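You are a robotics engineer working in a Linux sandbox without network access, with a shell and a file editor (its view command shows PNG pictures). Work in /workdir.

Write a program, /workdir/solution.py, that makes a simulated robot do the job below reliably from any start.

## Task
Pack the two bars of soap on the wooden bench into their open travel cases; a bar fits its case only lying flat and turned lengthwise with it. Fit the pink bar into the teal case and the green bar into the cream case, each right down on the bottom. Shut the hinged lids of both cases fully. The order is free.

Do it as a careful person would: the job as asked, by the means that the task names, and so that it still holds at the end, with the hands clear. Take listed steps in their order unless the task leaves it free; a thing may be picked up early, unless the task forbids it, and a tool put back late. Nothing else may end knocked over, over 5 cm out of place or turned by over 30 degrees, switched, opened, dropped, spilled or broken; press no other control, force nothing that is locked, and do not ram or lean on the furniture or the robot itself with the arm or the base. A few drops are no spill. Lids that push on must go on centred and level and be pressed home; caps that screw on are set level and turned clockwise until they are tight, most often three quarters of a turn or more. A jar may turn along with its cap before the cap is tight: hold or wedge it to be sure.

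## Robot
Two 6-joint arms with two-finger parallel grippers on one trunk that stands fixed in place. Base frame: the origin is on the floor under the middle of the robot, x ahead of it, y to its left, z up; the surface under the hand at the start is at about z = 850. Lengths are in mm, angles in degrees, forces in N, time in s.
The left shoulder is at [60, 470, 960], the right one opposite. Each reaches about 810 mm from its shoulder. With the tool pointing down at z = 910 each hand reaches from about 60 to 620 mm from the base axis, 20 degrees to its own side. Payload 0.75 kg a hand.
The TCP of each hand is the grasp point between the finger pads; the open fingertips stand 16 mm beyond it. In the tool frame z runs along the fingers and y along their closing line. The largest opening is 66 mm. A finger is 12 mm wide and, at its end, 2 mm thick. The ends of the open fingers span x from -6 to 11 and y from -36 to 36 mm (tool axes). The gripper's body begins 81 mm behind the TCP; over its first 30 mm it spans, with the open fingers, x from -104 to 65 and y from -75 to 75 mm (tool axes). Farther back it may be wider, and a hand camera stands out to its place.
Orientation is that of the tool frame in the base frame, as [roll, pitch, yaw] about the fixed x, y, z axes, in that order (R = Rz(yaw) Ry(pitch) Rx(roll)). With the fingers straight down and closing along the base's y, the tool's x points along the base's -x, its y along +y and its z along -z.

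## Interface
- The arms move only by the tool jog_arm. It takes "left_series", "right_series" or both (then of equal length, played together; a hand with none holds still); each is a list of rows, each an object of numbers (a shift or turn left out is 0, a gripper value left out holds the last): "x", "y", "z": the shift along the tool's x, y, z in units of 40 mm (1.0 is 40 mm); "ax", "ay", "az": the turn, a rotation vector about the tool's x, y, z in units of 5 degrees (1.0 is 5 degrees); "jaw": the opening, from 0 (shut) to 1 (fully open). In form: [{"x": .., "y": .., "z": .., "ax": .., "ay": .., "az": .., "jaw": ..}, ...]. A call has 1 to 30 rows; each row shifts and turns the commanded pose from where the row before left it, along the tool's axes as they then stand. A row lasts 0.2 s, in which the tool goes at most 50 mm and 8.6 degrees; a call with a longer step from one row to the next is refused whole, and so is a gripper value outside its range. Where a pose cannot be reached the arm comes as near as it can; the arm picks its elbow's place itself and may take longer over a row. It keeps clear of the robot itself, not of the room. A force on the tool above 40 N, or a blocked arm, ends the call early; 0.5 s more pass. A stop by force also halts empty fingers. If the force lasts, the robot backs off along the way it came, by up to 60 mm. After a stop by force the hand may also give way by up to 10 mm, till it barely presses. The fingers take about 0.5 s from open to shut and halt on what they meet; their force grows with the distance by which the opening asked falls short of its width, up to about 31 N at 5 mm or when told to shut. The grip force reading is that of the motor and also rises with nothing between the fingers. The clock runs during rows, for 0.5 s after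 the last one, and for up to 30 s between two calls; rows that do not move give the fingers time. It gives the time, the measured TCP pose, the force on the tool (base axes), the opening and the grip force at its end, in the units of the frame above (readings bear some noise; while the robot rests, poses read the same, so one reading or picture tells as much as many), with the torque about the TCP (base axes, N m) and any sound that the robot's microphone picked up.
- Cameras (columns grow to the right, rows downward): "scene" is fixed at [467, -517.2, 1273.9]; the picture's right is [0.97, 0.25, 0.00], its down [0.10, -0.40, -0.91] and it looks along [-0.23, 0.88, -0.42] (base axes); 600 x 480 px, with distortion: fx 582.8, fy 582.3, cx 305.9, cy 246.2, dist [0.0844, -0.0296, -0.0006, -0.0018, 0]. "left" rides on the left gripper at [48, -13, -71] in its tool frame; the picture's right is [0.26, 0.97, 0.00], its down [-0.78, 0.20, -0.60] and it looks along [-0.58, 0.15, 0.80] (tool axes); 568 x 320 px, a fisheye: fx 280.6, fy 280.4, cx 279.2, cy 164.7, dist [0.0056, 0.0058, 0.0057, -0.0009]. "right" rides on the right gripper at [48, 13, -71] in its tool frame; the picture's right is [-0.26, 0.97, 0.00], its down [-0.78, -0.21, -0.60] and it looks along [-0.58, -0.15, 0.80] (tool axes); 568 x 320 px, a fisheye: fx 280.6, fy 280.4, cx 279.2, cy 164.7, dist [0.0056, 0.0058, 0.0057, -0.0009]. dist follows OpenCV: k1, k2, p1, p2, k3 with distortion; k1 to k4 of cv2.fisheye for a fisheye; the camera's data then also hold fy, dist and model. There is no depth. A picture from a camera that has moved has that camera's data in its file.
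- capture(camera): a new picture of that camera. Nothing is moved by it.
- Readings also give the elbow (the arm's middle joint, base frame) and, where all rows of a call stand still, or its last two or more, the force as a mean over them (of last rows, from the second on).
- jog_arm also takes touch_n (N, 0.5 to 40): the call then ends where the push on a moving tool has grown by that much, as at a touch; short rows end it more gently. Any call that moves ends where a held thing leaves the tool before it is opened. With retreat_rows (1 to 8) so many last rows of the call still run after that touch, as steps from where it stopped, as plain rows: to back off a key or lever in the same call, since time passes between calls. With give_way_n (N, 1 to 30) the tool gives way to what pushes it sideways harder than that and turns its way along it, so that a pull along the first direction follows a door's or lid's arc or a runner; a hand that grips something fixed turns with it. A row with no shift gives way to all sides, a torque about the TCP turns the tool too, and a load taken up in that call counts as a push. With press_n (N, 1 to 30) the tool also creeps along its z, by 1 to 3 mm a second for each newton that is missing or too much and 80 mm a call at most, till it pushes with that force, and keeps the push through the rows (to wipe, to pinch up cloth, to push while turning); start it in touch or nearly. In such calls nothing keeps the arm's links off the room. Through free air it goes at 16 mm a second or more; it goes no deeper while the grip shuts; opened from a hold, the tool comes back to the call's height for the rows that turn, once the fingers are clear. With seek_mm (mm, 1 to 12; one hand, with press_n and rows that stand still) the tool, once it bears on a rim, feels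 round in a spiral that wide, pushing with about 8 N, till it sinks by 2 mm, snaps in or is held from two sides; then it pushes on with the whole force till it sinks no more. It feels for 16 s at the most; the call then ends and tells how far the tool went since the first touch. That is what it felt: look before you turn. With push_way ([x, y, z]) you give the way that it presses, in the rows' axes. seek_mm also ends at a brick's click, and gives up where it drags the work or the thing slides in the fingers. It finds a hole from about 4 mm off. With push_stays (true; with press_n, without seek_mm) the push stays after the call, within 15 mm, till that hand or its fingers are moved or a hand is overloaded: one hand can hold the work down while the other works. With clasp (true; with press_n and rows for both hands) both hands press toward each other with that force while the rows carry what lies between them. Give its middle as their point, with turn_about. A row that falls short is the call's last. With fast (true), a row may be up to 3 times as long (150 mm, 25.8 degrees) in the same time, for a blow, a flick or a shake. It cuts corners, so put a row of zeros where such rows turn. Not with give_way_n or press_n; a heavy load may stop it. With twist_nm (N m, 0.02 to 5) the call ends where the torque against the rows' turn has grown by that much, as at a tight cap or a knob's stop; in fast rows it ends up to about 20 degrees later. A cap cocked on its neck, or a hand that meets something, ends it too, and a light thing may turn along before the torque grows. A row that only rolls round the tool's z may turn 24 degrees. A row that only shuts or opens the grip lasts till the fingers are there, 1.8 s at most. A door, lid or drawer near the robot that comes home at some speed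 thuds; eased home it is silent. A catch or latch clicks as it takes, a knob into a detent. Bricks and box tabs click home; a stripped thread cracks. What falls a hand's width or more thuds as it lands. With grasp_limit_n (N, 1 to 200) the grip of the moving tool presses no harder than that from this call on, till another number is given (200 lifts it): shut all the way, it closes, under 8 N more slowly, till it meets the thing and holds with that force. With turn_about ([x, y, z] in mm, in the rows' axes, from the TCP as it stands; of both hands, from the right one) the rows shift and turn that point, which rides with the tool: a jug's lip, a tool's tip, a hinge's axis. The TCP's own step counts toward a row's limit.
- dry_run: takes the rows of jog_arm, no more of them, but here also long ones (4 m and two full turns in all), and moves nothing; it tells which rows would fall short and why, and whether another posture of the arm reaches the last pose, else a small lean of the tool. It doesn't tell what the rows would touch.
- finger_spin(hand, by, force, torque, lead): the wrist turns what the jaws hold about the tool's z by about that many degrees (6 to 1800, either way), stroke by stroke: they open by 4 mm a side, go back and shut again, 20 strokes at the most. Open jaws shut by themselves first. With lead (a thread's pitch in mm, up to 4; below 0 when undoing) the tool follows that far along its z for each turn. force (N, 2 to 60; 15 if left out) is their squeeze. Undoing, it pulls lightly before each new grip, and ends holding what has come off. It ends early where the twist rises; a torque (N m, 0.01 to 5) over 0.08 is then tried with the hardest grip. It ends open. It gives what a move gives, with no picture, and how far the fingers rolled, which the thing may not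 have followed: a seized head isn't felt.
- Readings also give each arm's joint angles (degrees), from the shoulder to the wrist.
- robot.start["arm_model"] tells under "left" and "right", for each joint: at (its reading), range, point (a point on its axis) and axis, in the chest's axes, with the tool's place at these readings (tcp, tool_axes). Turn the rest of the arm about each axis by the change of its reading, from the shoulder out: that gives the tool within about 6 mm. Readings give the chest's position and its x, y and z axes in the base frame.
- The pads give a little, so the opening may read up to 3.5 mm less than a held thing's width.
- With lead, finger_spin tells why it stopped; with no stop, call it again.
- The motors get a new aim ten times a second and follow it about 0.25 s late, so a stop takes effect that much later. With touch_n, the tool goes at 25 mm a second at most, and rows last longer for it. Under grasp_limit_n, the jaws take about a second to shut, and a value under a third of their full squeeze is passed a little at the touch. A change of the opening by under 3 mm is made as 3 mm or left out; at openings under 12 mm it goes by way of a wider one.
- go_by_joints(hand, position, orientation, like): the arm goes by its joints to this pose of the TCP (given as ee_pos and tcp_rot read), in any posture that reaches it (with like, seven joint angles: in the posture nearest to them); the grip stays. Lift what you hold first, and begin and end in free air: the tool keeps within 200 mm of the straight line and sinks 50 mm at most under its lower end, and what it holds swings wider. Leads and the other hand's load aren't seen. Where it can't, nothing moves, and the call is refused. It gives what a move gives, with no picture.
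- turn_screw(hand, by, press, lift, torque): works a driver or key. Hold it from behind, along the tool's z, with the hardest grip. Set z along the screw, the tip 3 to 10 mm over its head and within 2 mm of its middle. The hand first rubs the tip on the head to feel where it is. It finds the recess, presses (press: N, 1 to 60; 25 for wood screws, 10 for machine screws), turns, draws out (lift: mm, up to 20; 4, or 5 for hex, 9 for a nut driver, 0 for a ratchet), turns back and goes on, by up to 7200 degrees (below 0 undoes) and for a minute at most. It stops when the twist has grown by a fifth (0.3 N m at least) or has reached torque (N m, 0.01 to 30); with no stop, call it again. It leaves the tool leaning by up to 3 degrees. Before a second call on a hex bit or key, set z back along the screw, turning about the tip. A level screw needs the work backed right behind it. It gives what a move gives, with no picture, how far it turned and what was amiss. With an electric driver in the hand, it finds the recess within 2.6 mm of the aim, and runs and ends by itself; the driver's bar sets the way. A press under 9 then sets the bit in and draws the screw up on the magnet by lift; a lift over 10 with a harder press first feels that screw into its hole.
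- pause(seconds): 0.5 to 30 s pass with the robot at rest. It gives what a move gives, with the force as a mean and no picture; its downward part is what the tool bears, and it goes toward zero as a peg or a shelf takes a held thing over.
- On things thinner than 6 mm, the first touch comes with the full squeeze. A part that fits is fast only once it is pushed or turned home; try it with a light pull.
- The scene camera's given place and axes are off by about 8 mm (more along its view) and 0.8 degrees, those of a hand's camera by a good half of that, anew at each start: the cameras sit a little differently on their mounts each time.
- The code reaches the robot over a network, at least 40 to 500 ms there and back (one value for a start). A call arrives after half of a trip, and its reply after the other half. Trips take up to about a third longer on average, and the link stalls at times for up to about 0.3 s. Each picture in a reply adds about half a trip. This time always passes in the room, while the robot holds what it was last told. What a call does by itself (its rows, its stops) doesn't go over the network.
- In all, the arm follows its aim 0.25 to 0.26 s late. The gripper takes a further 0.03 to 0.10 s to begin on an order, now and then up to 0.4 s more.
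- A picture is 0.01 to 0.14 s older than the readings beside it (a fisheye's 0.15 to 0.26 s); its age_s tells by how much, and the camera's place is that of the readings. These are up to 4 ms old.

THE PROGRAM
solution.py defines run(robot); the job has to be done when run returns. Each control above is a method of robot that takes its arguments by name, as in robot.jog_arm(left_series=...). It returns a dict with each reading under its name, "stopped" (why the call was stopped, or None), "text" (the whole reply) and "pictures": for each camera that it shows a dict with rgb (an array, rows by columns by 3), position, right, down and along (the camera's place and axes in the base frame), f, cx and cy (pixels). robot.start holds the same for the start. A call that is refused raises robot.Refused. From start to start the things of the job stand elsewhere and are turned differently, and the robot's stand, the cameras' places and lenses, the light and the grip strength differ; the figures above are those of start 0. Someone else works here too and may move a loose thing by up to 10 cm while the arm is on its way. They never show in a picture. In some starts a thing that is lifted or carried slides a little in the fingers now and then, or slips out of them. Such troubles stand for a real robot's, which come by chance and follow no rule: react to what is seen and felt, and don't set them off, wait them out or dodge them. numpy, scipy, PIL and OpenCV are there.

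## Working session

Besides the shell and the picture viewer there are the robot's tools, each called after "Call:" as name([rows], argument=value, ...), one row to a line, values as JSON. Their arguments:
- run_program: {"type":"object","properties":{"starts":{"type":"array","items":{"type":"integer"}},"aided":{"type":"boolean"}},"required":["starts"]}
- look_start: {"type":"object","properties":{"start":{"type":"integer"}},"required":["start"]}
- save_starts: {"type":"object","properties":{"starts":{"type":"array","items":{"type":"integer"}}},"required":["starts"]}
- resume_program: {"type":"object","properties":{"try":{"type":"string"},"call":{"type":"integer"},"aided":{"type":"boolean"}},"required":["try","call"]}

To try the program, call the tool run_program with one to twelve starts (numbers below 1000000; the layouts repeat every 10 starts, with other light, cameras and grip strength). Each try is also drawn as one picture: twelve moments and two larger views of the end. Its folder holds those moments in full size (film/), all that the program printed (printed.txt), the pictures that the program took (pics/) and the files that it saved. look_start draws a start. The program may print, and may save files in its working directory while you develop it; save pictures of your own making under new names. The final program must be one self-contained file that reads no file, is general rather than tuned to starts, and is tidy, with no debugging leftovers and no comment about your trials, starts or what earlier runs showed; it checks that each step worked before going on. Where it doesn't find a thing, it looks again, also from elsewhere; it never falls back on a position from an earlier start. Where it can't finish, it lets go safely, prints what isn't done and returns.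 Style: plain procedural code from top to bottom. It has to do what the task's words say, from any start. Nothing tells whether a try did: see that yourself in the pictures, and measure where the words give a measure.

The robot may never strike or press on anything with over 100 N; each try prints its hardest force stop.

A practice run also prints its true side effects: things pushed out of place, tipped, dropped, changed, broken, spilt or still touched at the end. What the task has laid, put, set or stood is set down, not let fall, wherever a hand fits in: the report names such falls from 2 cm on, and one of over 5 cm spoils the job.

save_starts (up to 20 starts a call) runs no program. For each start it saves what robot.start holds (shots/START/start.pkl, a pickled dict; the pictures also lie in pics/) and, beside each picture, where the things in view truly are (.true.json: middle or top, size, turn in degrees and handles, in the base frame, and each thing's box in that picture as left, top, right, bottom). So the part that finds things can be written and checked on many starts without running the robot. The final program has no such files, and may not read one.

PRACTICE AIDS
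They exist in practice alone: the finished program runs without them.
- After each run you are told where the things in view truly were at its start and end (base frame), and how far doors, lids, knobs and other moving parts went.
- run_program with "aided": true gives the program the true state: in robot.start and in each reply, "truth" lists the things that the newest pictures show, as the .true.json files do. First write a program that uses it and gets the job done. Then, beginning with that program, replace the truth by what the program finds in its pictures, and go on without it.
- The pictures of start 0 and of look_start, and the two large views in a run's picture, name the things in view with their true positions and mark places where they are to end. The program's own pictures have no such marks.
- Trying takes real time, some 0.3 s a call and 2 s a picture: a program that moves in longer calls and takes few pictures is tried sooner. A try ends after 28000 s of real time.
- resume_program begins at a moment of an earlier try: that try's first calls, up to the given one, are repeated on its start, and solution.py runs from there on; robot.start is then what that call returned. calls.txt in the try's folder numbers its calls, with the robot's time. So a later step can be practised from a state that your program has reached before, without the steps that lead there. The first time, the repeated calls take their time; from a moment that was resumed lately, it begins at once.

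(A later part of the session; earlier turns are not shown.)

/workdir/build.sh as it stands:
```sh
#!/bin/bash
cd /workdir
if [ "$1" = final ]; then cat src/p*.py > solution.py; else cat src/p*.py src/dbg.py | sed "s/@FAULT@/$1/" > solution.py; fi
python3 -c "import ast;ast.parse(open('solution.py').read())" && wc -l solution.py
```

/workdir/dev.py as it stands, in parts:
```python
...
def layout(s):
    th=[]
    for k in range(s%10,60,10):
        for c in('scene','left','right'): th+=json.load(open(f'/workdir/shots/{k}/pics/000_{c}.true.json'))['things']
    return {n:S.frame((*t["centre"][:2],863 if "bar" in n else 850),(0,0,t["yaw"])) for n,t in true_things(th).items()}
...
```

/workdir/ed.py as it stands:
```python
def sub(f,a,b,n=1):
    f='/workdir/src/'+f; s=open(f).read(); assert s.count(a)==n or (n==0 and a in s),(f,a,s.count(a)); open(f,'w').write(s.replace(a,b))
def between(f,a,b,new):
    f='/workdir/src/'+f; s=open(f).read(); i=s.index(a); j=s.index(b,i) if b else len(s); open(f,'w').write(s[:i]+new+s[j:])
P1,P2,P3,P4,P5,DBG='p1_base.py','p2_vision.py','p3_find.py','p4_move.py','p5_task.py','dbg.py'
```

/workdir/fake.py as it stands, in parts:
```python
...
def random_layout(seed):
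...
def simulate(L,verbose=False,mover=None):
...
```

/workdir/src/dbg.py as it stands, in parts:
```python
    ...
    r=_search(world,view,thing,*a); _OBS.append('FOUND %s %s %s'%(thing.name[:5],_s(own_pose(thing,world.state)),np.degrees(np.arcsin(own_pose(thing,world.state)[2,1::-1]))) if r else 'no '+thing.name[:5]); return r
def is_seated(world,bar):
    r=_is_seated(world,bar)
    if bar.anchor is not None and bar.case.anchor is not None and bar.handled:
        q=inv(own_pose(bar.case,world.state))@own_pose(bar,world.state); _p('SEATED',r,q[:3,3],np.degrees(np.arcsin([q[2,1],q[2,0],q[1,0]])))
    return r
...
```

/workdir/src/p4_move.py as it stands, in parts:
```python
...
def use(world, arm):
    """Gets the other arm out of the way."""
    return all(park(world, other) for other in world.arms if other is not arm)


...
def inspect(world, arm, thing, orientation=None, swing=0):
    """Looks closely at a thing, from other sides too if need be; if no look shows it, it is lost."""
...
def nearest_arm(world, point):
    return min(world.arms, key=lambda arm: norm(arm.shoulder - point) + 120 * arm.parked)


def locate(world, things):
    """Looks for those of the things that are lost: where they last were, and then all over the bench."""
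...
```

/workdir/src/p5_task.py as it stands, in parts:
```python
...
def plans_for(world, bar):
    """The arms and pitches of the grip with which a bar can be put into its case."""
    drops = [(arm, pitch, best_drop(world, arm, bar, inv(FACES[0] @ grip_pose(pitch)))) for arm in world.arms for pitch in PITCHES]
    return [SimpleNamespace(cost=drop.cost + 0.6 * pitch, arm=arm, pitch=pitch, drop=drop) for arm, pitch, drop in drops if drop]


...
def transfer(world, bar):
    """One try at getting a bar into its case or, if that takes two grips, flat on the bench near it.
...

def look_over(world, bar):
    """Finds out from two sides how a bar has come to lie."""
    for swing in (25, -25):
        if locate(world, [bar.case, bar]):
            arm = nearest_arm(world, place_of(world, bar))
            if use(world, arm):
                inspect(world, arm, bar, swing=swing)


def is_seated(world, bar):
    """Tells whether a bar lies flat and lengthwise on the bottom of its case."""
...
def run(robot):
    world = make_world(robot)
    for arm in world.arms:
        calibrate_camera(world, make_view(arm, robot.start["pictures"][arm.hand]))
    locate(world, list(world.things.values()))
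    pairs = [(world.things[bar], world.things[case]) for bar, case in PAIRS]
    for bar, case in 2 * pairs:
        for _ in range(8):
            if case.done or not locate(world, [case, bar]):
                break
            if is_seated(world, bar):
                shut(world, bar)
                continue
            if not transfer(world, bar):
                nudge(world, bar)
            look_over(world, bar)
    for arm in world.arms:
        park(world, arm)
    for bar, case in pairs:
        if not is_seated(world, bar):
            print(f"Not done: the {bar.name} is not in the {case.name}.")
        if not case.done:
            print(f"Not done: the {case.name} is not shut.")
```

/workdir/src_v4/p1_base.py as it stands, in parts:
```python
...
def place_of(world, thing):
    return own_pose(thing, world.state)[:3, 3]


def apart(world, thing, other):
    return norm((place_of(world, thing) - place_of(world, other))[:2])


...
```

View /workdir/runs/018_start46/film.png

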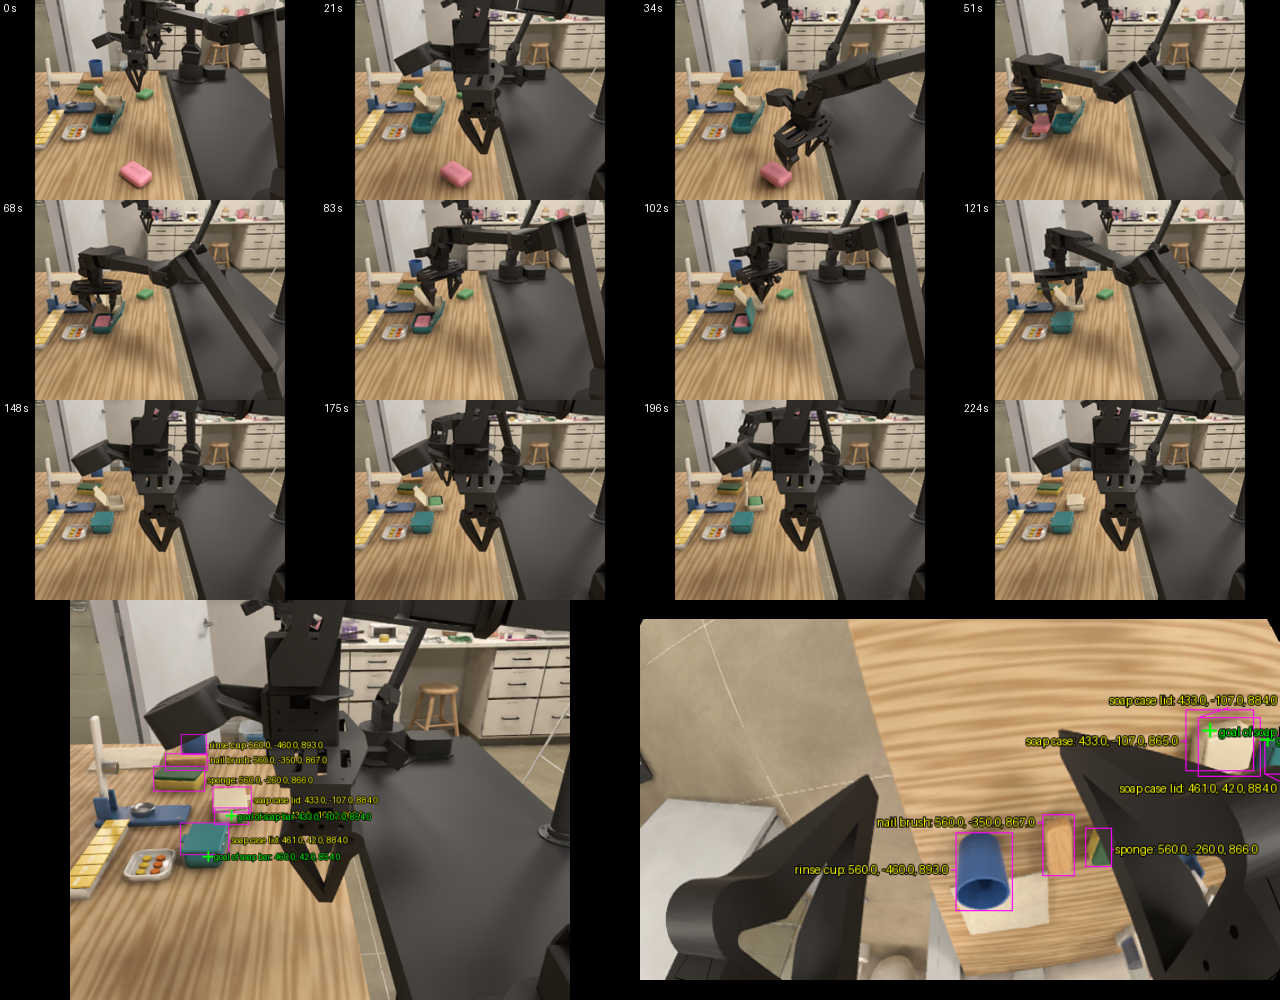

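```bash
cd /workdir && cat > fk4.py <<'EOF'
from fake import *
seed=int(sys.argv[1]); L=layout(seed) if seed<10 else random_layout(seed)
T=[]
def wrap(n):
    f=getattr(S,n)
    def g(w,*a,**k):
        r=f(w,*a,**k); T.append((n,[getattr(x,'name',getattr(x,'hand','')) for x in a],r if not isinstance(r,(list,types.SimpleNamespace)) else (len(r) if isinstance(r,list) else (r.cost,r.arm.hand,r.orientation[:3,2])))); return r
    setattr(S,n,g)
for n in 'best_stroke begin_stroke inspect travel is_seated run_stroke'.split(): wrap(n)
simulate(L)
i=[k for k,t in enumerate(T) if t[0]=='best_stroke'][0]
for t in T[i:i+45]: print(t)
EOF
python3 fk4.py 24
```

```text
('best_stroke', ['teal case', '', ''], None)
('is_seated', ['pink bar'], np.True_)
('best_stroke', ['teal case', '', ''], None)
('is_seated', ['pink bar'], np.True_)
('best_stroke', ['teal case', '', ''], None)
('is_seated', ['pink bar'], np.True_)
('best_stroke', ['teal case', '', ''], None)
('is_seated', ['pink bar'], np.True_)
('best_stroke', ['teal case', '', ''], None)
('is_seated', ['pink bar'], np.True_)
('best_stroke', ['teal case', '', ''], None)
('is_seated', ['green bar'], np.False_)
('travel', ['right', ''], np.True_)
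('inspect', ['right', 'cream case', ''], True)
('travel', ['right', ''], np.True_)
('inspect', ['right', 'green bar', ''], True)
('travel', ['right', ''], np.True_)
('travel', ['right', ''], np.True_)
('travel', ['right', ''], np.True_)
('travel', ['right', ''], np.True_)
('travel', ['right', ''], np.True_)
('inspect', ['right', 'green bar'], True)
('travel', ['right', ''], np.True_)
('inspect', ['right', 'green bar'], True)
('is_seated', ['green bar'], np.True_)
('best_stroke', ['cream case', '', ''], (np.float64(26.863300847480133), 'right', array([ 0.38,  0.32, -0.87])))
('travel', ['right', ''], np.True_)
('inspect', ['right', 'cream case', ''], True)
('travel', ['right', ''], np.True_)
('begin_stroke', ['cream case', ''], np.True_)
('is_seated', ['green bar'], np.True_)
('run_stroke', [''], True)
('is_seated', ['green bar'], True)
('best_stroke', ['cream case', '', ''], (np.float64(11.949456333237592), 'right', array([ 0.26,  0.22, -0.94])))
('travel', ['right', ''], np.True_)
('inspect', ['right', 'cream case', ''], True)
('travel', ['right', ''], np.True_)
('begin_stroke', ['cream case', ''], np.True_)
('is_seated', ['green bar'], True)
('run_stroke', [''], True)
('travel', ['right', ''], np.True_)
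('inspect', ['right', 'cream case'], True)
('travel', ['right', ''], np.True_)
('inspect', ['right', 'cream case'], True)
('is_seated', ['pink bar'], np.True_)
```

```bash
cd /workdir && ./build.sh move
```

```text
1511 solution.py
```

Call:
run_program(starts=[51,53,54,58], aided=true)

```text
start 51: the program ran to its end; ended at 366 s after 225 calls; force stops 0; side effects: none; picture: runs/019_start51/film.png
truly, at the start (base frame, mm): soap bar middle [308.0, 454.0, 863.0], turned -143.0 degrees; soap case top [449.0, 254.0, 854.0], turned 109.0 degrees; soap case lid middle [398.0, 237.0, 905.0], turned to 125.3 degrees (shut 0.0, open 130.0); soap bar middle [274.0, -66.0, 863.0], turned -11.0 degrees; soap case top [494.0, 17.0, 854.0], turned 18.0 degrees; soap case lid middle [477.0, 68.0, 905.0], turned to 125.3 degrees (shut 0.0, open 130.0); soap case middle [494.0, 17.0, 865.0], turned 18.0 degrees; soap case middle [449.0, 254.0, 865.0], turned 109.0 degrees; vitamin tablet middle [534.0, 253.0, 857.0], turned -90.0 degrees; vitamin tablet middle [534.0, 233.0, 857.0], turned -90.0 degrees; vitamin tablet middle [556.0, 253.0, 857.0], turned -90.0 degrees; vitamin tablet middle [534.0, 213.0, 857.0], turned -90.0 degrees; tablet dish middle [545.0, 233.0, 857.0], turned -90.0 degrees; sponge middle [560.0, -210.0, 866.0]; vitamin tablet middle [556.0, 233.0, 857.0], turned -90.0 degrees; crusher lever middle [655.0, -50.0, 968.0], turned to 85.0 degrees (shut 0.0, open 85.0)
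truly, at the end (base frame, mm): soap bar middle [449.0, 253.0, 867.0], turned 109.0 degrees; soap case lid middle [449.0, 254.0, 884.0], turned to -0.0 degrees (shut 0.0, open 130.0); soap bar middle [493.0, 17.0, 867.0], turned 19.0 degrees; soap case top [494.0, 16.0, 854.0], turned 18.0 degrees; soap case lid middle [494.0, 16.0, 884.0], turned to -0.0 degrees (shut 0.0, open 130.0); soap case middle [449.0, 254.0, 865.0], turned 109.0 degrees; rinse cup middle [560.0, -410.0, 893.0], turned -90.0 degrees; rechargeable battery middle [531.0, 585.0, 861.0], turned 180.0 degrees; rechargeable battery middle [552.0, 585.0, 861.0], turned 180.0 degrees; cell dish middle [562.0, 585.0, 858.0], turned -90.0 degrees; nail brush middle [560.0, -300.0, 867.0], turned 5.0 degrees; rechargeable battery middle [573.0, 585.0, 861.0], turned 180.0 degrees; vitamin tablet middle [534.0, 253.0, 857.0], turned -90.0 degrees; vitamin tablet middle [534.0, 233.0, 857.0], turned -90.0 degrees; vitamin tablet middle [556.0, 253.0, 857.0], turned -90.0 degrees; rechargeable battery middle [594.0, 585.0, 861.0], turned 180.0 degrees
truly, parts that move: soap case lid turns from 0 (shut) to 130 (open) degrees: 125.3 at the start, -0 to 125.3 on the way, -0 at the end; soap case lid turns from 0 (shut) to 130 (open) degrees: 125.3 at the start, 78.9 to 125.4 on the way, 78.9 at the end; crusher lever turns from 0 (shut) to 85 (open) degrees: 85 at the start, 85 to 85 on the way, 85 at the end; yellow monday lid turns from 0 (shut) to 115 (open) degrees: -0 at the start, -0 to -0 on the way, -0 at the end; yellow tuesday lid turns from 0 (shut) to 115 (open) degrees: -0 at the start, -0 to -0 on the way, -0 at the end; yellow wednesday lid turns from 0 (shut) to 115 (open) degrees: -0 at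 the start, -0 to -0 on the way, -0 at the end; yellow thursday lid turns from 0 (shut) to 115 (open) degrees: -0 at the start, -0 to -0 on the way, -0 at the end; yellow sunday lid turns from 0 (shut) to 115 (open) degrees: -0 at the start, -0 to -0 on the way, -0 at the end
cpu 37 calls 225 clock 365.9

start 53: the program ran to its end; ended at 720 s after 408 calls; force stops 0; side effects: none; picture: runs/019_start53/film.png
truly, at the start (base frame, mm): soap bar middle [412.0, 328.0, 863.0], turned 24.0 degrees; soap case top [462.0, 124.0, 854.0], turned -50.0 degrees; soap case lid middle [503.0, 159.0, 905.0], turned to 125.3 degrees (shut 0.0, open 130.0); soap bar middle [303.0, -192.0, 863.0], turned -97.0 degrees; soap case top [438.0, -16.0, 854.0], turned 43.0 degrees; soap case lid middle [401.0, 23.0, 905.0], turned to 125.3 degrees (shut 0.0, open 130.0); soap case middle [438.0, -16.0, 865.0], turned 43.0 degrees; soap case middle [462.0, 124.0, 865.0], turned -50.0 degrees; sponge middle [560.0, -210.0, 866.0]; vitamin tablet middle [569.0, 200.0, 857.0], turned -90.0 degrees; vitamin tablet middle [569.0, 180.0, 857.0], turned -90.0 degrees; vitamin tablet middle [569.0, 160.0, 857.0], turned -90.0 degrees; tablet dish middle [580.0, 180.0, 857.0], turned -90.0 degrees; vitamin tablet middle [591.0, 200.0, 857.0], turned -90.0 degrees; vitamin tablet middle [591.0, 180.0, 857.0], turned -90.0 degrees; vitamin tablet middle [591.0, 160.0, 857.0], turned -90.0 degrees
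truly, at the end (base frame, mm): soap bar middle [462.0, 120.0, 867.0], turned -49.0 degrees; soap case top [463.0, 123.0, 854.0], turned -50.0 degrees; soap case lid middle [463.0, 123.0, 884.0], turned to -0.0 degrees (shut 0.0, open 130.0); soap bar middle [438.0, -17.0, 867.0], turned 43.0 degrees; soap case top [438.0, -16.0, 854.0], turned 43.0 degrees; soap case lid middle [438.0, -17.0, 884.0], turned to 0.1 degrees (shut 0.0, open 130.0); rinse cup middle [560.0, -410.0, 893.0], turned -90.0 degrees; nail brush middle [560.0, -300.0, 867.0], turned 5.0 degrees; sponge middle [560.0, -210.0, 866.0]; soap case middle [463.0, 123.0, 865.0], turned -50.0 degrees; vitamin tablet middle [569.0, 200.0, 857.0], turned -90.0 degrees; vitamin tablet middle [569.0, 180.0, 857.0], turned -90.0 degrees
truly, parts that move: soap case lid turns from 0 (shut) to 130 (open) degrees: 125.3 at the start, 125.3 to 125.3 on the way, 125.3 at the end; soap case lid turns from 0 (shut) to 130 (open) degrees: 125.3 at the start, 0.1 to 125.3 on the way, 0.1 at the end; crusher lever turns from 0 (shut) to 85 (open) degrees: 85 at the start, 85 to 85 on the way, 85 at the end; yellow wednesday lid turns from 0 (shut) to 115 (open) degrees: -0 at the start, -0 to -0 on the way, -0 at the end; yellow monday lid turns from 0 (shut) to 115 (open) degrees: -0 at the start, -0 to -0 on the way, -0 at the end; yellow tuesday lid turns from 0 (shut) to 115 (open) degrees: -0 at the start, -0 to -0 on the way, -0 at the end; soap case lid turns from 0 (shut) to 130 (open) degrees: 127.5 at the start, 127.5 to 127.7 on the way, 127.7 at the end; yellow friday lid turns from 0 (shut) to 115 (open) degrees: -0 at the start, -0 to -0 on the way, -0 at the end
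STOPPED #130 stopped in row 15 (right hand): the held thing left the tool; the commanded pose is now the measured one
STOPPED #210 stopped in row 7 (right hand): the held thing left the tool; the commanded pose is now the measured one
STOPPED #232 stopped in row 7 (right hand): the held thing left the tool; the commanded pose is now the measured one
cpu 83 calls 408 clock 720.2

start 54: the program ran to its end; ended at 422 s after 227 calls; force stops 0; side effects: none; picture: runs/019_start54/film.png
truly, at the start (base frame, mm): soap bar middle [346.0, 415.0, 863.0], turned 139.0 degrees; soap case top [405.0, 205.0, 854.0], turned 122.0 degrees; soap case lid middle [359.0, 176.0, 905.0], turned to 125.3 degrees (shut 0.0, open 130.0); soap bar middle [316.0, -129.0, 863.0], turned 87.0 degrees; soap case top [391.0, 5.0, 854.0], turned 179.0 degrees; soap case lid middle [390.0, -49.0, 905.0], turned to 125.3 degrees (shut 0.0, open 130.0); soap case middle [391.0, 5.0, 865.0], turned 179.0 degrees; soap case middle [405.0, 205.0, 865.0], turned 122.0 degrees; vitamin tablet middle [534.0, 202.0, 857.0], turned -90.0 degrees; vitamin tablet middle [534.0, 182.0, 857.0], turned -90.0 degrees; vitamin tablet middle [534.0, 162.0, 857.0], turned -90.0 degrees; tablet dish middle [545.0, 182.0, 857.0], turned -90.0 degrees; vitamin tablet middle [556.0, 202.0, 857.0], turned -90.0 degrees; vitamin tablet middle [556.0, 182.0, 857.0], turned -90.0 degrees; vitamin tablet middle [556.0, 162.0, 857.0], turned -90.0 degrees; yellow monday lid middle [633.0, 242.0, 872.0], turned to -0.0 degrees (shut 0.0, open 115.0)
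truly, at the end (base frame, mm): soap bar middle [403.0, 204.0, 867.0], turned -58.0 degrees; soap case top [404.0, 205.0, 854.0], turned 122.0 degrees; soap case lid middle [405.0, 205.0, 884.0], turned to -0.0 degrees (shut 0.0, open 130.0); soap bar middle [393.0, 32.0, 867.0], turned 179.0 degrees; soap case top [393.0, 31.0, 854.0], turned 179.0 degrees; soap case lid middle [393.0, 32.0, 884.0], turned to -0.0 degrees (shut 0.0, open 130.0); rinse cup middle [560.0, -460.0, 893.0], turned -90.0 degrees; rechargeable battery middle [531.0, 535.0, 861.0], turned 180.0 degrees; nail brush middle [560.0, -350.0, 867.0], turned 5.0 degrees; soap case middle [404.0, 205.0, 865.0], turned 122.0 degrees; rechargeable battery middle [552.0, 535.0, 861.0], turned 180.0 degrees; cell dish middle [562.0, 535.0, 858.0], turned -90.0 degrees; rechargeable battery middle [573.0, 535.0, 861.0], turned 180.0 degrees; sponge middle [560.0, -260.0, 866.0]; rechargeable battery middle [594.0, 535.0, 861.0], turned 180.0 degrees; measuring jug middle [571.0, 701.0, 913.0], turned -30.0 degrees
truly, parts that move: soap case lid turns from 0 (shut) to 130 (open) degrees: 125.3 at the start, 125.3 to 125.3 on the way, 125.3 at the end; soap case lid turns from 0 (shut) to 130 (open) degrees: 125.3 at the start, 125.3 to 125.3 on the way, 125.3 at the end; yellow monday lid turns from 0 (shut) to 115 (open) degrees: -0 at the start, -0 to -0 on the way, -0 at the end; crusher lever turns from 0 (shut) to 85 (open) degrees: 85 at the start, 85 to 85 on the way, 85 at the end; yellow tuesday lid turns from 0 (shut) to 115 (open) degrees: -0 at the start, -0 to -0 on the way, -0 at the end; yellow wednesday lid turns from 0 (shut) to 115 (open) degrees: -0 at the start, -0 to -0 on the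 way, -0 at the end; soap case lid turns from 0 (shut) to 130 (open) degrees: 125.2 at the start, 125.2 to 125.3 on the way, 125.3 at the end; yellow thursday lid turns from 0 (shut) to 115 (open) degrees: -0 at the start, -0 to -0 on the way, -0 at the end
cpu 43 calls 227 clock 421.4

start 58: the program ran to its end; ended at 419 s after 228 calls; force stops 0; side effects: none; picture: runs/019_start58/film.png
truly, at the start (base frame, mm): soap bar middle [316.0, 199.0, 863.0], turned 12.0 degrees; soap case top [414.0, 97.0, 854.0], turned 68.0 degrees; soap case lid middle [364.0, 117.0, 905.0], turned to 125.3 degrees (shut 0.0, open 130.0); soap bar middle [319.0, -208.0, 863.0], turned 93.0 degrees; soap case top [436.0, -44.0, 854.0], turned 147.0 degrees; soap case lid middle [407.0, -89.0, 905.0], turned to 125.3 degrees (shut 0.0, open 130.0); soap case middle [436.0, -44.0, 865.0], turned 147.0 degrees; soap case middle [414.0, 97.0, 865.0], turned 68.0 degrees; vitamin tablet middle [534.0, 119.0, 857.0], turned -90.0 degrees; vitamin tablet middle [534.0, 99.0, 857.0], turned -90.0 degrees; vitamin tablet middle [556.0, 119.0, 857.0], turned -90.0 degrees; vitamin tablet middle [534.0, 79.0, 857.0], turned -90.0 degrees; tablet dish middle [545.0, 99.0, 857.0], turned -90.0 degrees; vitamin tablet middle [556.0, 99.0, 857.0], turned -90.0 degrees; vitamin tablet middle [556.0, 79.0, 857.0], turned -90.0 degrees; sponge middle [560.0, -260.0, 866.0]
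truly, at the end (base frame, mm): soap bar middle [426.0, 69.0, 867.0], turned -111.0 degrees; soap case top [427.0, 68.0, 854.0], turned 69.0 degrees; soap case lid middle [428.0, 68.0, 884.0], turned to -0.0 degrees (shut 0.0, open 130.0); soap bar middle [435.0, -44.0, 867.0], turned -32.0 degrees; soap case top [436.0, -44.0, 854.0], turned 147.0 degrees; soap case lid middle [436.0, -44.0, 884.0], turned to -0.0 degrees (shut 0.0, open 130.0); rinse cup middle [560.0, -460.0, 893.0], turned -90.0 degrees; nail brush middle [560.0, -350.0, 867.0], turned 5.0 degrees; sponge middle [560.0, -260.0, 866.0]; travel drawer middle [433.0, -298.0, 695.0], slid to 0.0 (shut 0.0, open 328.0)
truly, parts that move: soap case lid turns from 0 (shut) to 130 (open) degrees: 125.3 at the start, 125.3 to 125.3 on the way, 125.3 at the end; soap case lid turns from 0 (shut) to 130 (open) degrees: 125.3 at the start, -0 to 125.3 on the way, -0 at the end; crusher lever turns from 0 (shut) to 85 (open) degrees: 85 at the start, 85 to 85 on the way, 85 at the end; yellow sunday lid turns from 0 (shut) to 115 (open) degrees: -0 at the start, -0 to -0 on the way, -0 at the end; yellow monday lid turns from 0 (shut) to 115 (open) degrees: -0 at the start, -0 to -0 on the way, -0 at the end; first aid drawer slides from 0 (shut) to 328 (open) mm: 0 at the start, 0 to 0 on the way, 0 at the end; soap case lid turns from 0 (shut) to 130 (open) degrees: 125 at the start, 125 to 126.7 on the way, 126.7 at the end; yellow wednesday lid turns from 0 (shut) to 115 (open) degrees: -0 at the start, -0 to -0 on the way, -0 at the end
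cpu 51 calls 228 clock 419.3
```

```bash
cd /workdir && grep -v -E "^ *(travel|step|set_gap|anchor|locate|= locate True|lift|= lift|release|= release|= look|= place|= lay|= shut|begin|= begin_stroke True)" runs/019_start53/trace.txt | sed -E 's/ +/ /g; s/TRUE.*//; s/REL.*//; s/BAR.*//; s/lid[-0-9.]+//g; s/\[ /[/g' | grep -v -E "^ obs[0-9]+ #[0-9]+ [^!FN]*$" | cut -c1-190 | head -90
```

```text
 obs0 #5 no pink | no teal | FOUND green [312.4 -192. 863. ]y87 [0. 0.] | no cream 
 obs1 #7 green 1.00/1.00/1.5 | no pink | no teal | FOUND cream [429.8 -12.3 850. ]y43 [0. 0.]  
 obs2 #9 green 0.31/1.00/0.7! | no green | cream 1.00/0.90/1.2 | FOUND pink [392.6 334.5 863. ]y26 [0. 0.] | FOUND teal [448.6 132.4 850. ]y-48 [0. 0.]   
transfer pink bar
 obs3 #12 teal 0.81/0.27/1.1! | FOUND teal [452.5 127.8 850. ]y-49 [0. 0.] | cream 0.15/0.72/3.2   
 pick left pink bar [3.5 0. 14.7]y180 pitch 0 gap 66 drop True
 = pick True
 FAULT move [456.6 129.1 850. ]y-49 -> [459.7 89.9 850. ]y-54
 place left pink bar 75
 place left pink bar 55
 place left pink bar 95
 lay_down left
 obs9 #30 pink 0.73/1.00/0.5 | teal 0.27/0.00/0.0! | no teal held [1.4 0. -2.9] [-0.3 0.2 0. ] gap 49.2 
= transfer True
look_over pink bar
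 obs11 #39 teal 0.25/0.00/0.0! | cream 0.17/0.00/0.0! | FOUND pink [470.1 271. 860.9]y0 [-1.5 0.3] 
 obs12 #41 teal 0.36/0.00/0.0! | no teal | pink 1.00/1.00/1.0 
 obs13 #43 teal 0.67/0.35/4.4! | FOUND teal [457.1 124.8 850. ]y-49 [0. 0.] | pink 1.00/1.00/1.2  
SEATED False [-99.5 105.9 13.7] [-1.7 0.3 48.6]
transfer pink bar
 obs14 #45 teal 0.86/0.96/1.3 | green 0.47/0.81/1.2! | no green | pink 0.75/0.99/1.7   
 pick left pink bar [-5.3 0. 16.8]y180 pitch 30 gap 66 drop True
 = pick True
 place left pink bar 75
 obs20 #59 pink 0.86/0.93/0.1 | teal 0.31/0.98/1.3 | green 0.51/0.95/1.5! | no green | cream 0.17/0.76/0.9 held [0.2 0.1 0.9] [-0.1 30. -0.4] gap 49.2   
 obs21 #61 pink 0.86/0.87/0.2 | teal 0.40/0.99/0.8 | green 0.34/1.00/1.9! | no green | cream 0.22/0.71/0.9 held [0.3 0.2 0.9] [0. 29.9 -0.4] gap 49.2   
= transfer True
look_over pink bar
SEATED True [0.4 -3.1 18.7] [-0.2 1. 0.6]
shut pink bar
 SEATED True [0.6 -2.9 18.3] [-0.2 0.7 0.7]
shut pink bar
 obs31 #91 teal 0.65/0.60/1.2 | FOUND teal [458.8 127.4 850. ]y-50 [0. 0.] | cream 0.88/0.81/2.5   
 SOUND #93 click
transfer green bar
 pick right green bar [0.5 0. 15.9]y180 pitch 10 gap 66 drop True
 obs35 #104 teal 0.24/0.93/0.1! | green 1.00/1.00/0.7 | cream 0.58/0.99/0.9  
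 obs36 #107 teal 0.15/0.00/0.0! | green 0.64/0.16/2.1! | no green | cream 0.45/0.89/0.6  
 = pick False
= transfer True
look_over green bar
 obs37 #110 green 1.00/0.33/3.8! | FOUND green [288.4 -242.5 863. ]y86 [0. 0.] | cream 0.54/0.97/0.9  
transfer green bar
 pick right green bar [0.5 0. 15.9]y180 pitch 10 gap 66 drop True
 obs40 #116 teal 0.20/0.00/0.0! | green 1.00/1.00/0.9 | cream 0.48/0.90/0.7  
 = pick True
 FAULT move [434. -11.5 850. ]y44 -> [482.4 57.5 850. ]y49
 place right green bar 75
 place right green bar 55
 place right green bar 95
 lay_down right
 STOPPED #130 stopped in row 15 (right hand): the held thing left the tool; the commanded pose is now the measured one
 obs45 #131 cream 0.32/0.24/0.9! | no cream | no green 
 obs46 #132 cream 0.32/0.27/0.9! | no cream | no green 
= transfer True
look_over green bar
 obs47 #137 cream 0.14/0.00/0.0! | FOUND green [330. -276.2 862.9]y-164 [0.6 0.3] 
 obs48 #139 teal 0.10/0.00/0.0! | cream 0.18/0.00/0.0! | green 1.00/1.00/0.6 
SEATED False [-351.8 -103.7 12.7] [0.1 0.5 33. ]
transfer green bar
 pick right green bar [-3.5 0. 14.7]y-0 pitch 0 gap 66 drop False
 = pick True
 lay_down right
= transfer True
look_over green bar
 obs57 #166 FOUND green [321.3 -362. 862. ]y0 [0.5 -0.1] 
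 obs58 #168 cream 0.15/0.00/0.0! | green 1.00/1.00/0.5 
SEATED False [-422.3 -153.1 12.6] [0. -0.1 -49.1]
transfer green bar
 pick right green bar [3.5 0. 14.7]y180 pitch 0 gap 66 drop False
 = pick True
 lay_down right
= transfer True
look_over green bar
 obs67 #193 FOUND green [410.3 -359.9 862.6]y0 [-1.4 -0.8] 
SEATED False [-363.1 -218.7 12.9] [-0.8 -0.5 -48.9]
transfer green bar
 pick right green bar [3.5 0. 14.7]y180 pitch 0 gap 66 drop False
 = pick True
 lay_down right
 STOPPED #210 stopped in row 7 (right hand): the held thing left the tool; the commanded pose is now the measured one
 obs75 #211 FOUND green [409.1 -313.1 864.5]y-1 [3.2 0.4] 
= transfer True
look_over green bar
 obs77 #217 cream 0.12/0.00/0.0! | green 1.00/1.00/0.7 
SEATED False [-328. -187.7 13.3] [0. 0.1 -50.1]
transfer green bar
 pick right green bar [3.5 0. 14.7]y180 pitch 0 gap 66 drop False
 = pick True
 lay_down right
```

```bash
cd /workdir && cat > e8.py <<'EOF'
from ed import *
between(P5,'def look_over(','def is_seated(','''def look_over(world, bar):
    """Finds out from two sides how a bar has come to lie, and makes sure of its case if that stands apart."""
    for thing, swing in ((bar, 25), (bar, -25), (bar.case, 0)):
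        if locate(world, [bar.case, bar]) and (thing is bar or apart(world, bar, thing) > 40):
            arm = nearest_arm(world, place_of(world, thing))
            if use(world, arm):
                inspect(world, arm, thing, swing=swing)


''')
sub(P5,"            if not transfer(world, bar):\n","            if plans_for(world, bar) and not transfer(world, bar):\n")
EOF
python3 e8.py && ./build.sh side
```

```text
1511 solution.py
```

Call:
run_program(starts=[52,55,56,57], aided=true)

```text
start 52: the program ran to its end; ended at 63 s after 31 calls; force stops 0; side effects: none; picture: runs/020_start52/film.png
truly, at the start (base frame, mm): soap bar middle [294.0, 272.0, 863.0], turned 84.0 degrees; soap case top [331.0, 71.0, 854.0], turned 102.0 degrees; soap case lid middle [278.0, 60.0, 905.0], turned to 125.3 degrees (shut 0.0, open 130.0); soap bar middle [312.0, -135.0, 863.0], turned 110.0 degrees; soap case top [415.0, -100.0, 854.0], turned -3.0 degrees; soap case lid middle [417.0, -46.0, 905.0], turned to 125.3 degrees (shut 0.0, open 130.0); soap case middle [331.0, 71.0, 865.0], turned 102.0 degrees; vitamin tablet middle [421.0, 130.0, 857.0], turned -90.0 degrees; vitamin tablet middle [421.0, 150.0, 857.0], turned -90.0 degrees; vitamin tablet middle [421.0, 110.0, 857.0], turned -90.0 degrees; tablet dish middle [432.0, 130.0, 857.0], turned -90.0 degrees; vitamin tablet middle [443.0, 130.0, 857.0], turned -90.0 degrees; vitamin tablet middle [443.0, 150.0, 857.0], turned -90.0 degrees; vitamin tablet middle [443.0, 110.0, 857.0], turned -90.0 degrees; yellow wednesday lid middle [520.0, 130.0, 872.0], turned to -0.0 degrees (shut 0.0, open 115.0); soap case middle [415.0, -100.0, 865.0], turned -3.0 degrees
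truly, at the end (base frame, mm): soap bar middle [420.0, 146.0, 877.0], turned 79.0 degrees; soap case top [331.0, 71.0, 854.0], turned 102.0 degrees; soap case lid middle [278.0, 60.0, 905.0], turned to 125.3 degrees (shut 0.0, open 130.0); soap bar middle [312.0, -135.0, 863.0], turned 110.0 degrees; soap case top [415.0, -100.0, 854.0], turned -3.0 degrees; soap case lid middle [417.0, -46.0, 905.0], turned to 125.3 degrees (shut 0.0, open 130.0); vitamin tablet middle [421.0, 150.0, 857.0], turned -90.0 degrees; vitamin tablet middle [421.0, 130.0, 857.0], turned -90.0 degrees; vitamin tablet middle [421.0, 110.0, 857.0], turned -90.0 degrees; tablet dish middle [432.0, 130.0, 857.0], turned -90.0 degrees; vitamin tablet middle [448.0, 106.0, 857.0], turned -91.0 degrees; soap case middle [331.0, 71.0, 865.0], turned 102.0 degrees; yellow wednesday lid middle [520.0, 130.0, 872.0], turned to -0.0 degrees (shut 0.0, open 115.0); yellow tuesday lid middle [520.0, 160.0, 872.0], turned to -0.0 degrees (shut 0.0, open 115.0); yellow thursday lid middle [520.0, 100.0, 872.0], turned to -0.0 degrees (shut 0.0, open 115.0); yellow monday lid middle [520.0, 190.0, 872.0], turned to -0.0 degrees (shut 0.0, open 115.0)
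truly, parts that move: soap case lid turns from 0 (shut) to 130 (open) degrees: 125.3 at the start, 125.3 to 125.3 on the way, 125.3 at the end; soap case lid turns from 0 (shut) to 130 (open) degrees: 125.3 at the start, 125.3 to 125.3 on the way, 125.3 at the end; yellow wednesday lid turns from 0 (shut) to 115 (open) degrees: -0 at the start, -0 to -0 on the way, -0 at the end; yellow sunday lid turns from 0 (shut) to 115 (open) degrees: -0 at the start, -0 to -0 on the way, -0 at the end; yellow saturday lid turns from 0 (shut) to 115 (open) degrees: -0 at the start, -0 to -0 on the way, -0 at the end; yellow monday lid turns from 0 (shut) to 115 (open) degrees: -0 at the start, -0 to -0 on the way, -0 at the end; yellow thursday lid turns from 0 (shut) to 115 (open) degrees: -0 at the start, -0 to -0 on the way, -0 at the end; yellow friday lid turns from 0 (shut) to 115 (open) degrees: -0 at the start, -0 to -0 on the way, -0 at the end
CRASH Traceback (most recent call last):
ValueError: matmul: Input operand 0 does not have enough dimensions (has 0, gufunc core with signature (n?,k),(k,m?)->(n?,m?) requires 1)
cpu 5 calls 31 clock 62.4

start 55: the program ran to its end; ended at 52 s after 30 calls; force stops 0; side effects: none; picture: runs/020_start55/film.png
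truly, at the start (base frame, mm): soap bar middle [390.0, 311.0, 863.0], turned -154.0 degrees; soap case top [535.0, 209.0, 854.0], turned 7.0 degrees; soap case lid middle [528.0, 262.0, 905.0], turned to 125.3 degrees (shut 0.0, open 130.0); soap bar middle [450.0, -44.0, 863.0], turned 157.0 degrees; soap case lid middle [523.0, 48.0, 905.0], turned to 125.3 degrees (shut 0.0, open 130.0); soap case middle [481.0, 82.0, 865.0], turned -129.0 degrees; soap case middle [535.0, 209.0, 865.0], turned 7.0 degrees; vitamin tablet middle [584.0, 279.0, 857.0], turned -90.0 degrees; vitamin tablet middle [584.0, 299.0, 857.0], turned -90.0 degrees; vitamin tablet middle [584.0, 319.0, 857.0], turned -90.0 degrees; tablet dish middle [595.0, 299.0, 857.0], turned -90.0 degrees; vitamin tablet middle [606.0, 279.0, 857.0], turned -90.0 degrees; vitamin tablet middle [606.0, 299.0, 857.0], turned -90.0 degrees; vitamin tablet middle [606.0, 319.0, 857.0], turned -90.0 degrees; sponge middle [610.0, -260.0, 866.0]; yellow thursday lid middle [683.0, 269.0, 872.0], turned to -0.0 degrees (shut 0.0, open 115.0)
truly, at the end (base frame, mm): soap bar middle [520.0, 123.0, 863.0], turned 50.0 degrees; soap case top [535.0, 209.0, 854.0], turned 7.0 degrees; soap case lid middle [528.0, 262.0, 905.0], turned to 125.3 degrees (shut 0.0, open 130.0); soap bar middle [450.0, -44.0, 863.0], turned 157.0 degrees; soap case lid middle [512.0, 4.0, 903.0], turned to 130.0 degrees (shut 0.0, open 130.0); soap case middle [535.0, 209.0, 865.0], turned 7.0 degrees; soap case middle [473.0, 44.0, 865.0], turned -136.0 degrees; vitamin tablet middle [584.0, 279.0, 857.0], turned -90.0 degrees; yellow sunday lid middle [683.0, 179.0, 872.0], turned to -0.0 degrees (shut 0.0, open 115.0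); vitamin tablet middle [606.0, 279.0, 857.0], turned -90.0 degrees; vitamin tablet middle [584.0, 299.0, 857.0], turned -90.0 degrees; yellow saturday lid middle [683.0, 209.0, 872.0], turned to -0.0 degrees (shut 0.0, open 115.0); tablet dish middle [595.0, 299.0, 857.0], turned -90.0 degrees; vitamin tablet middle [606.0, 299.0, 857.0], turned -90.0 degrees; yellow friday lid middle [683.0, 239.0, 872.0], turned to -0.0 degrees (shut 0.0, open 115.0); vitamin tablet middle [584.0, 319.0, 857.0], turned -90.0 degrees
truly, parts that move: soap case lid turns from 0 (shut) to 130 (open) degrees: 125.3 at the start, 125.3 to 125.3 on the way, 125.3 at the end; soap case lid turns from 0 (shut) to 130 (open) degrees: 125.3 at the start, 125.3 to 125.3 on the way, 125.3 at the end; yellow thursday lid turns from 0 (shut) to 115 (open) degrees: -0 at the start, -0 to -0 on the way, -0 at the end; crusher lever turns from 0 (shut) to 85 (open) degrees: 85 at the start, 85 to 85 on the way, 85 at the end; yellow friday lid turns from 0 (shut) to 115 (open) degrees: -0 at the start, -0 to -0 on the way, -0 at the end; first aid drawer slides from 0 (shut) to 328 (open) mm: 0 at the start, 0 to 0 on the way, 0 at the end; yellow sunday lid turns from 0 (shut) to 115 (open) degrees: -0 at the start, -0 to -0 on the way, -0 at the end; yellow saturday lid turns from 0 (shut) to 115 (open) degrees: -0 at the start, -0 to -0 on the way, -0 at the end
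CRASH Traceback (most recent call last):
ValueError: matmul: Input operand 0 does not have enough dimensions (has 0, gufunc core with signature (n?,k),(k,m?)->(n?,m?) requires 1)
cpu 5 calls 30 clock 51.8

start 56: the program ran to its end; ended at 53 s after 31 calls; force stops 0; side effects: none; picture: runs/020_start56/film.png
truly, at the start (base frame, mm): soap bar middle [345.0, 292.0, 863.0], turned 134.0 degrees; soap case top [460.0, 42.0, 854.0], turned 88.0 degrees; soap case lid middle [406.0, 44.0, 905.0], turned to 125.3 degrees (shut 0.0, open 130.0); soap bar middle [313.0, -197.0, 863.0], turned 56.0 degrees; soap case top [433.0, -107.0, 854.0], turned -83.0 degrees; soap case lid middle [486.0, -101.0, 905.0], turned to 125.3 degrees (shut 0.0, open 130.0); soap case middle [433.0, -107.0, 865.0], turned -83.0 degrees; soap case middle [460.0, 42.0, 865.0], turned 88.0 degrees; sponge middle [560.0, -260.0, 866.0]; crusher lever middle [655.0, -100.0, 968.0], turned to 85.0 degrees (shut 0.0, open 85.0); vitamin tablet middle [534.0, 59.0, 857.0], turned -90.0 degrees; vitamin tablet middle [534.0, 99.0, 857.0], turned -90.0 degrees; vitamin tablet middle [534.0, 79.0, 857.0], turned -90.0 degrees; vitamin tablet middle [556.0, 59.0, 857.0], turned -90.0 degrees; tablet dish middle [545.0, 79.0, 857.0], turned -90.0 degrees; vitamin tablet middle [556.0, 99.0, 857.0], turned -90.0 degrees
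truly, at the end (base frame, mm): soap bar middle [565.0, 48.0, 877.0], turned 95.0 degrees; soap case top [460.0, 42.0, 854.0], turned 88.0 degrees; soap case lid middle [406.0, 44.0, 905.0], turned to 125.3 degrees (shut 0.0, open 130.0); soap bar middle [313.0, -197.0, 863.0], turned 56.0 degrees; soap case top [433.0, -107.0, 854.0], turned -83.0 degrees; soap case lid middle [486.0, -101.0, 905.0], turned to 125.3 degrees (shut 0.0, open 130.0); vitamin tablet middle [534.0, 59.0, 857.0], turned -90.0 degrees; vitamin tablet middle [534.0, 79.0, 857.0], turned -90.0 degrees; vitamin tablet middle [556.0, 59.0, 857.0], turned -90.0 degrees; tablet dish middle [545.0, 79.0, 857.0], turned -90.0 degrees; vitamin tablet middle [556.0, 79.0, 857.0], turned -90.0 degrees; vitamin tablet middle [534.0, 99.0, 857.0], turned -90.0 degrees; vitamin tablet middle [556.0, 99.0, 857.0], turned -90.0 degrees; soap case middle [460.0, 42.0, 865.0], turned 88.0 degrees; yellow thursday lid middle [633.0, 49.0, 872.0], turned to -0.0 degrees (shut 0.0, open 115.0); yellow wednesday lid middle [633.0, 79.0, 872.0], turned to -0.0 degrees (shut 0.0, open 115.0)
truly, parts that move: soap case lid turns from 0 (shut) to 130 (open) degrees: 125.3 at the start, 125.3 to 125.3 on the way, 125.3 at the end; soap case lid turns from 0 (shut) to 130 (open) degrees: 125.3 at the start, 125.3 to 125.3 on the way, 125.3 at the end; crusher lever turns from 0 (shut) to 85 (open) degrees: 85 at the start, 85 to 85 on the way, 85 at the end; yellow sunday lid turns from 0 (shut) to 115 (open) degrees: -0 at the start, -0 to -0 on the way, -0 at the end; travel drawer slides from 0 (shut) to 328 (open) mm: 0 at the start, 0 to 0 on the way, 0 at the end; yellow tuesday lid turns from 0 (shut) to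 115 (open) degrees: -0 at the start, -0 to -0 on the way, -0 at the end; yellow monday lid turns from 0 (shut) to 115 (open) degrees: -0 at the start, -0 to -0 on the way, -0 at the end; first aid drawer slides from 0 (shut) to 328 (open) mm: 0 at the start, 0 to 0 on the way, 0 at the end
CRASH Traceback (most recent call last):
ValueError: matmul: Input operand 0 does not have enough dimensions (has 0, gufunc core with signature (n?,k),(k,m?)->(n?,m?) requires 1)
cpu 5 calls 31 clock 52.6

start 57: the program ran to its end; ended at 55 s after 31 calls; force stops 0; side effects: none; picture: runs/020_start57/film.png
truly, at the start (base frame, mm): soap bar middle [291.0, 217.0, 863.0], turned 166.0 degrees; soap case top [357.0, 74.0, 854.0], turned -149.0 degrees; soap case lid middle [385.0, 28.0, 905.0], turned to 125.3 degrees (shut 0.0, open 130.0); soap bar middle [313.0, -262.0, 863.0], turned 31.0 degrees; soap case top [337.0, -104.0, 854.0], turned 21.0 degrees; soap case lid middle [317.0, -54.0, 905.0], turned to 125.3 degrees (shut 0.0, open 130.0); soap case middle [357.0, 74.0, 865.0], turned -149.0 degrees; vitamin tablet middle [491.0, 130.0, 857.0], turned -90.0 degrees; vitamin tablet middle [491.0, 150.0, 857.0], turned -90.0 degrees; vitamin tablet middle [491.0, 110.0, 857.0], turned -90.0 degrees; soap case middle [337.0, -104.0, 865.0], turned 21.0 degrees; tablet dish middle [502.0, 130.0, 857.0], turned -90.0 degrees; vitamin tablet middle [513.0, 130.0, 857.0], turned -90.0 degrees; vitamin tablet middle [513.0, 150.0, 857.0], turned -90.0 degrees; vitamin tablet middle [513.0, 110.0, 857.0], turned -90.0 degrees; yellow wednesday lid middle [590.0, 130.0, 872.0], turned to -0.0 degrees (shut 0.0, open 115.0)
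truly, at the end (base frame, mm): soap bar middle [276.0, 163.0, 863.0], turned -59.0 degrees; soap case top [357.0, 74.0, 854.0], turned -149.0 degrees; soap case lid middle [385.0, 28.0, 905.0], turned to 125.3 degrees (shut 0.0, open 130.0); soap bar middle [313.0, -262.0, 863.0], turned 31.0 degrees; soap case top [337.0, -104.0, 854.0], turned 21.0 degrees; soap case lid middle [317.0, -54.0, 905.0], turned to 125.3 degrees (shut 0.0, open 130.0); soap case middle [357.0, 74.0, 865.0], turned -149.0 degrees; vitamin tablet middle [491.0, 110.0, 857.0], turned -90.0 degrees; tablet dish middle [502.0, 130.0, 857.0], turned -90.0 degrees; soap case middle [337.0, -104.0, 865.0], turned 21.0 degrees; yellow friday lid middle [590.0, 70.0, 872.0], turned to -0.0 degrees (shut 0.0, open 115.0); rinse cup middle [560.0, -460.0, 893.0], turned -90.0 degrees; nail brush middle [560.0, -350.0, 867.0], turned 5.0 degrees; sponge middle [560.0, -260.0, 866.0]
truly, parts that move: soap case lid turns from 0 (shut) to 130 (open) degrees: 125.3 at the start, 125.3 to 125.3 on the way, 125.3 at the end; soap case lid turns from 0 (shut) to 130 (open) degrees: 125.3 at the start, 125.3 to 125.3 on the way, 125.3 at the end; yellow wednesday lid turns from 0 (shut) to 115 (open) degrees: -0 at the start, -0 to -0 on the way, -0 at the end; crusher lever turns from 0 (shut) to 85 (open) degrees: 85 at the start, 85 to 85 on the way, 85 at the end; yellow sunday lid turns from 0 (shut) to 115 (open) degrees: -0 at the start, -0 to -0 on the way, -0 at the end; yellow saturday lid turns from 0 (shut) to 115 (open) degrees: -0 at the start, -0 to -0 on the way, -0 at the end; first aid drawer slides from 0 (shut) to 328 (open) mm: 0 at the start, 0 to 0 on the way, 0 at the end; yellow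 monday lid turns from 0 (shut) to 115 (open) degrees: -0 at the start, -0 to -0 on the way, -0 at the end
CRASH Traceback (most recent call last):
ValueError: matmul: Input operand 0 does not have enough dimensions (has 0, gufunc core with signature (n?,k),(k,m?)->(n?,m?) requires 1)
cpu 4 calls 31 clock 55.0
```

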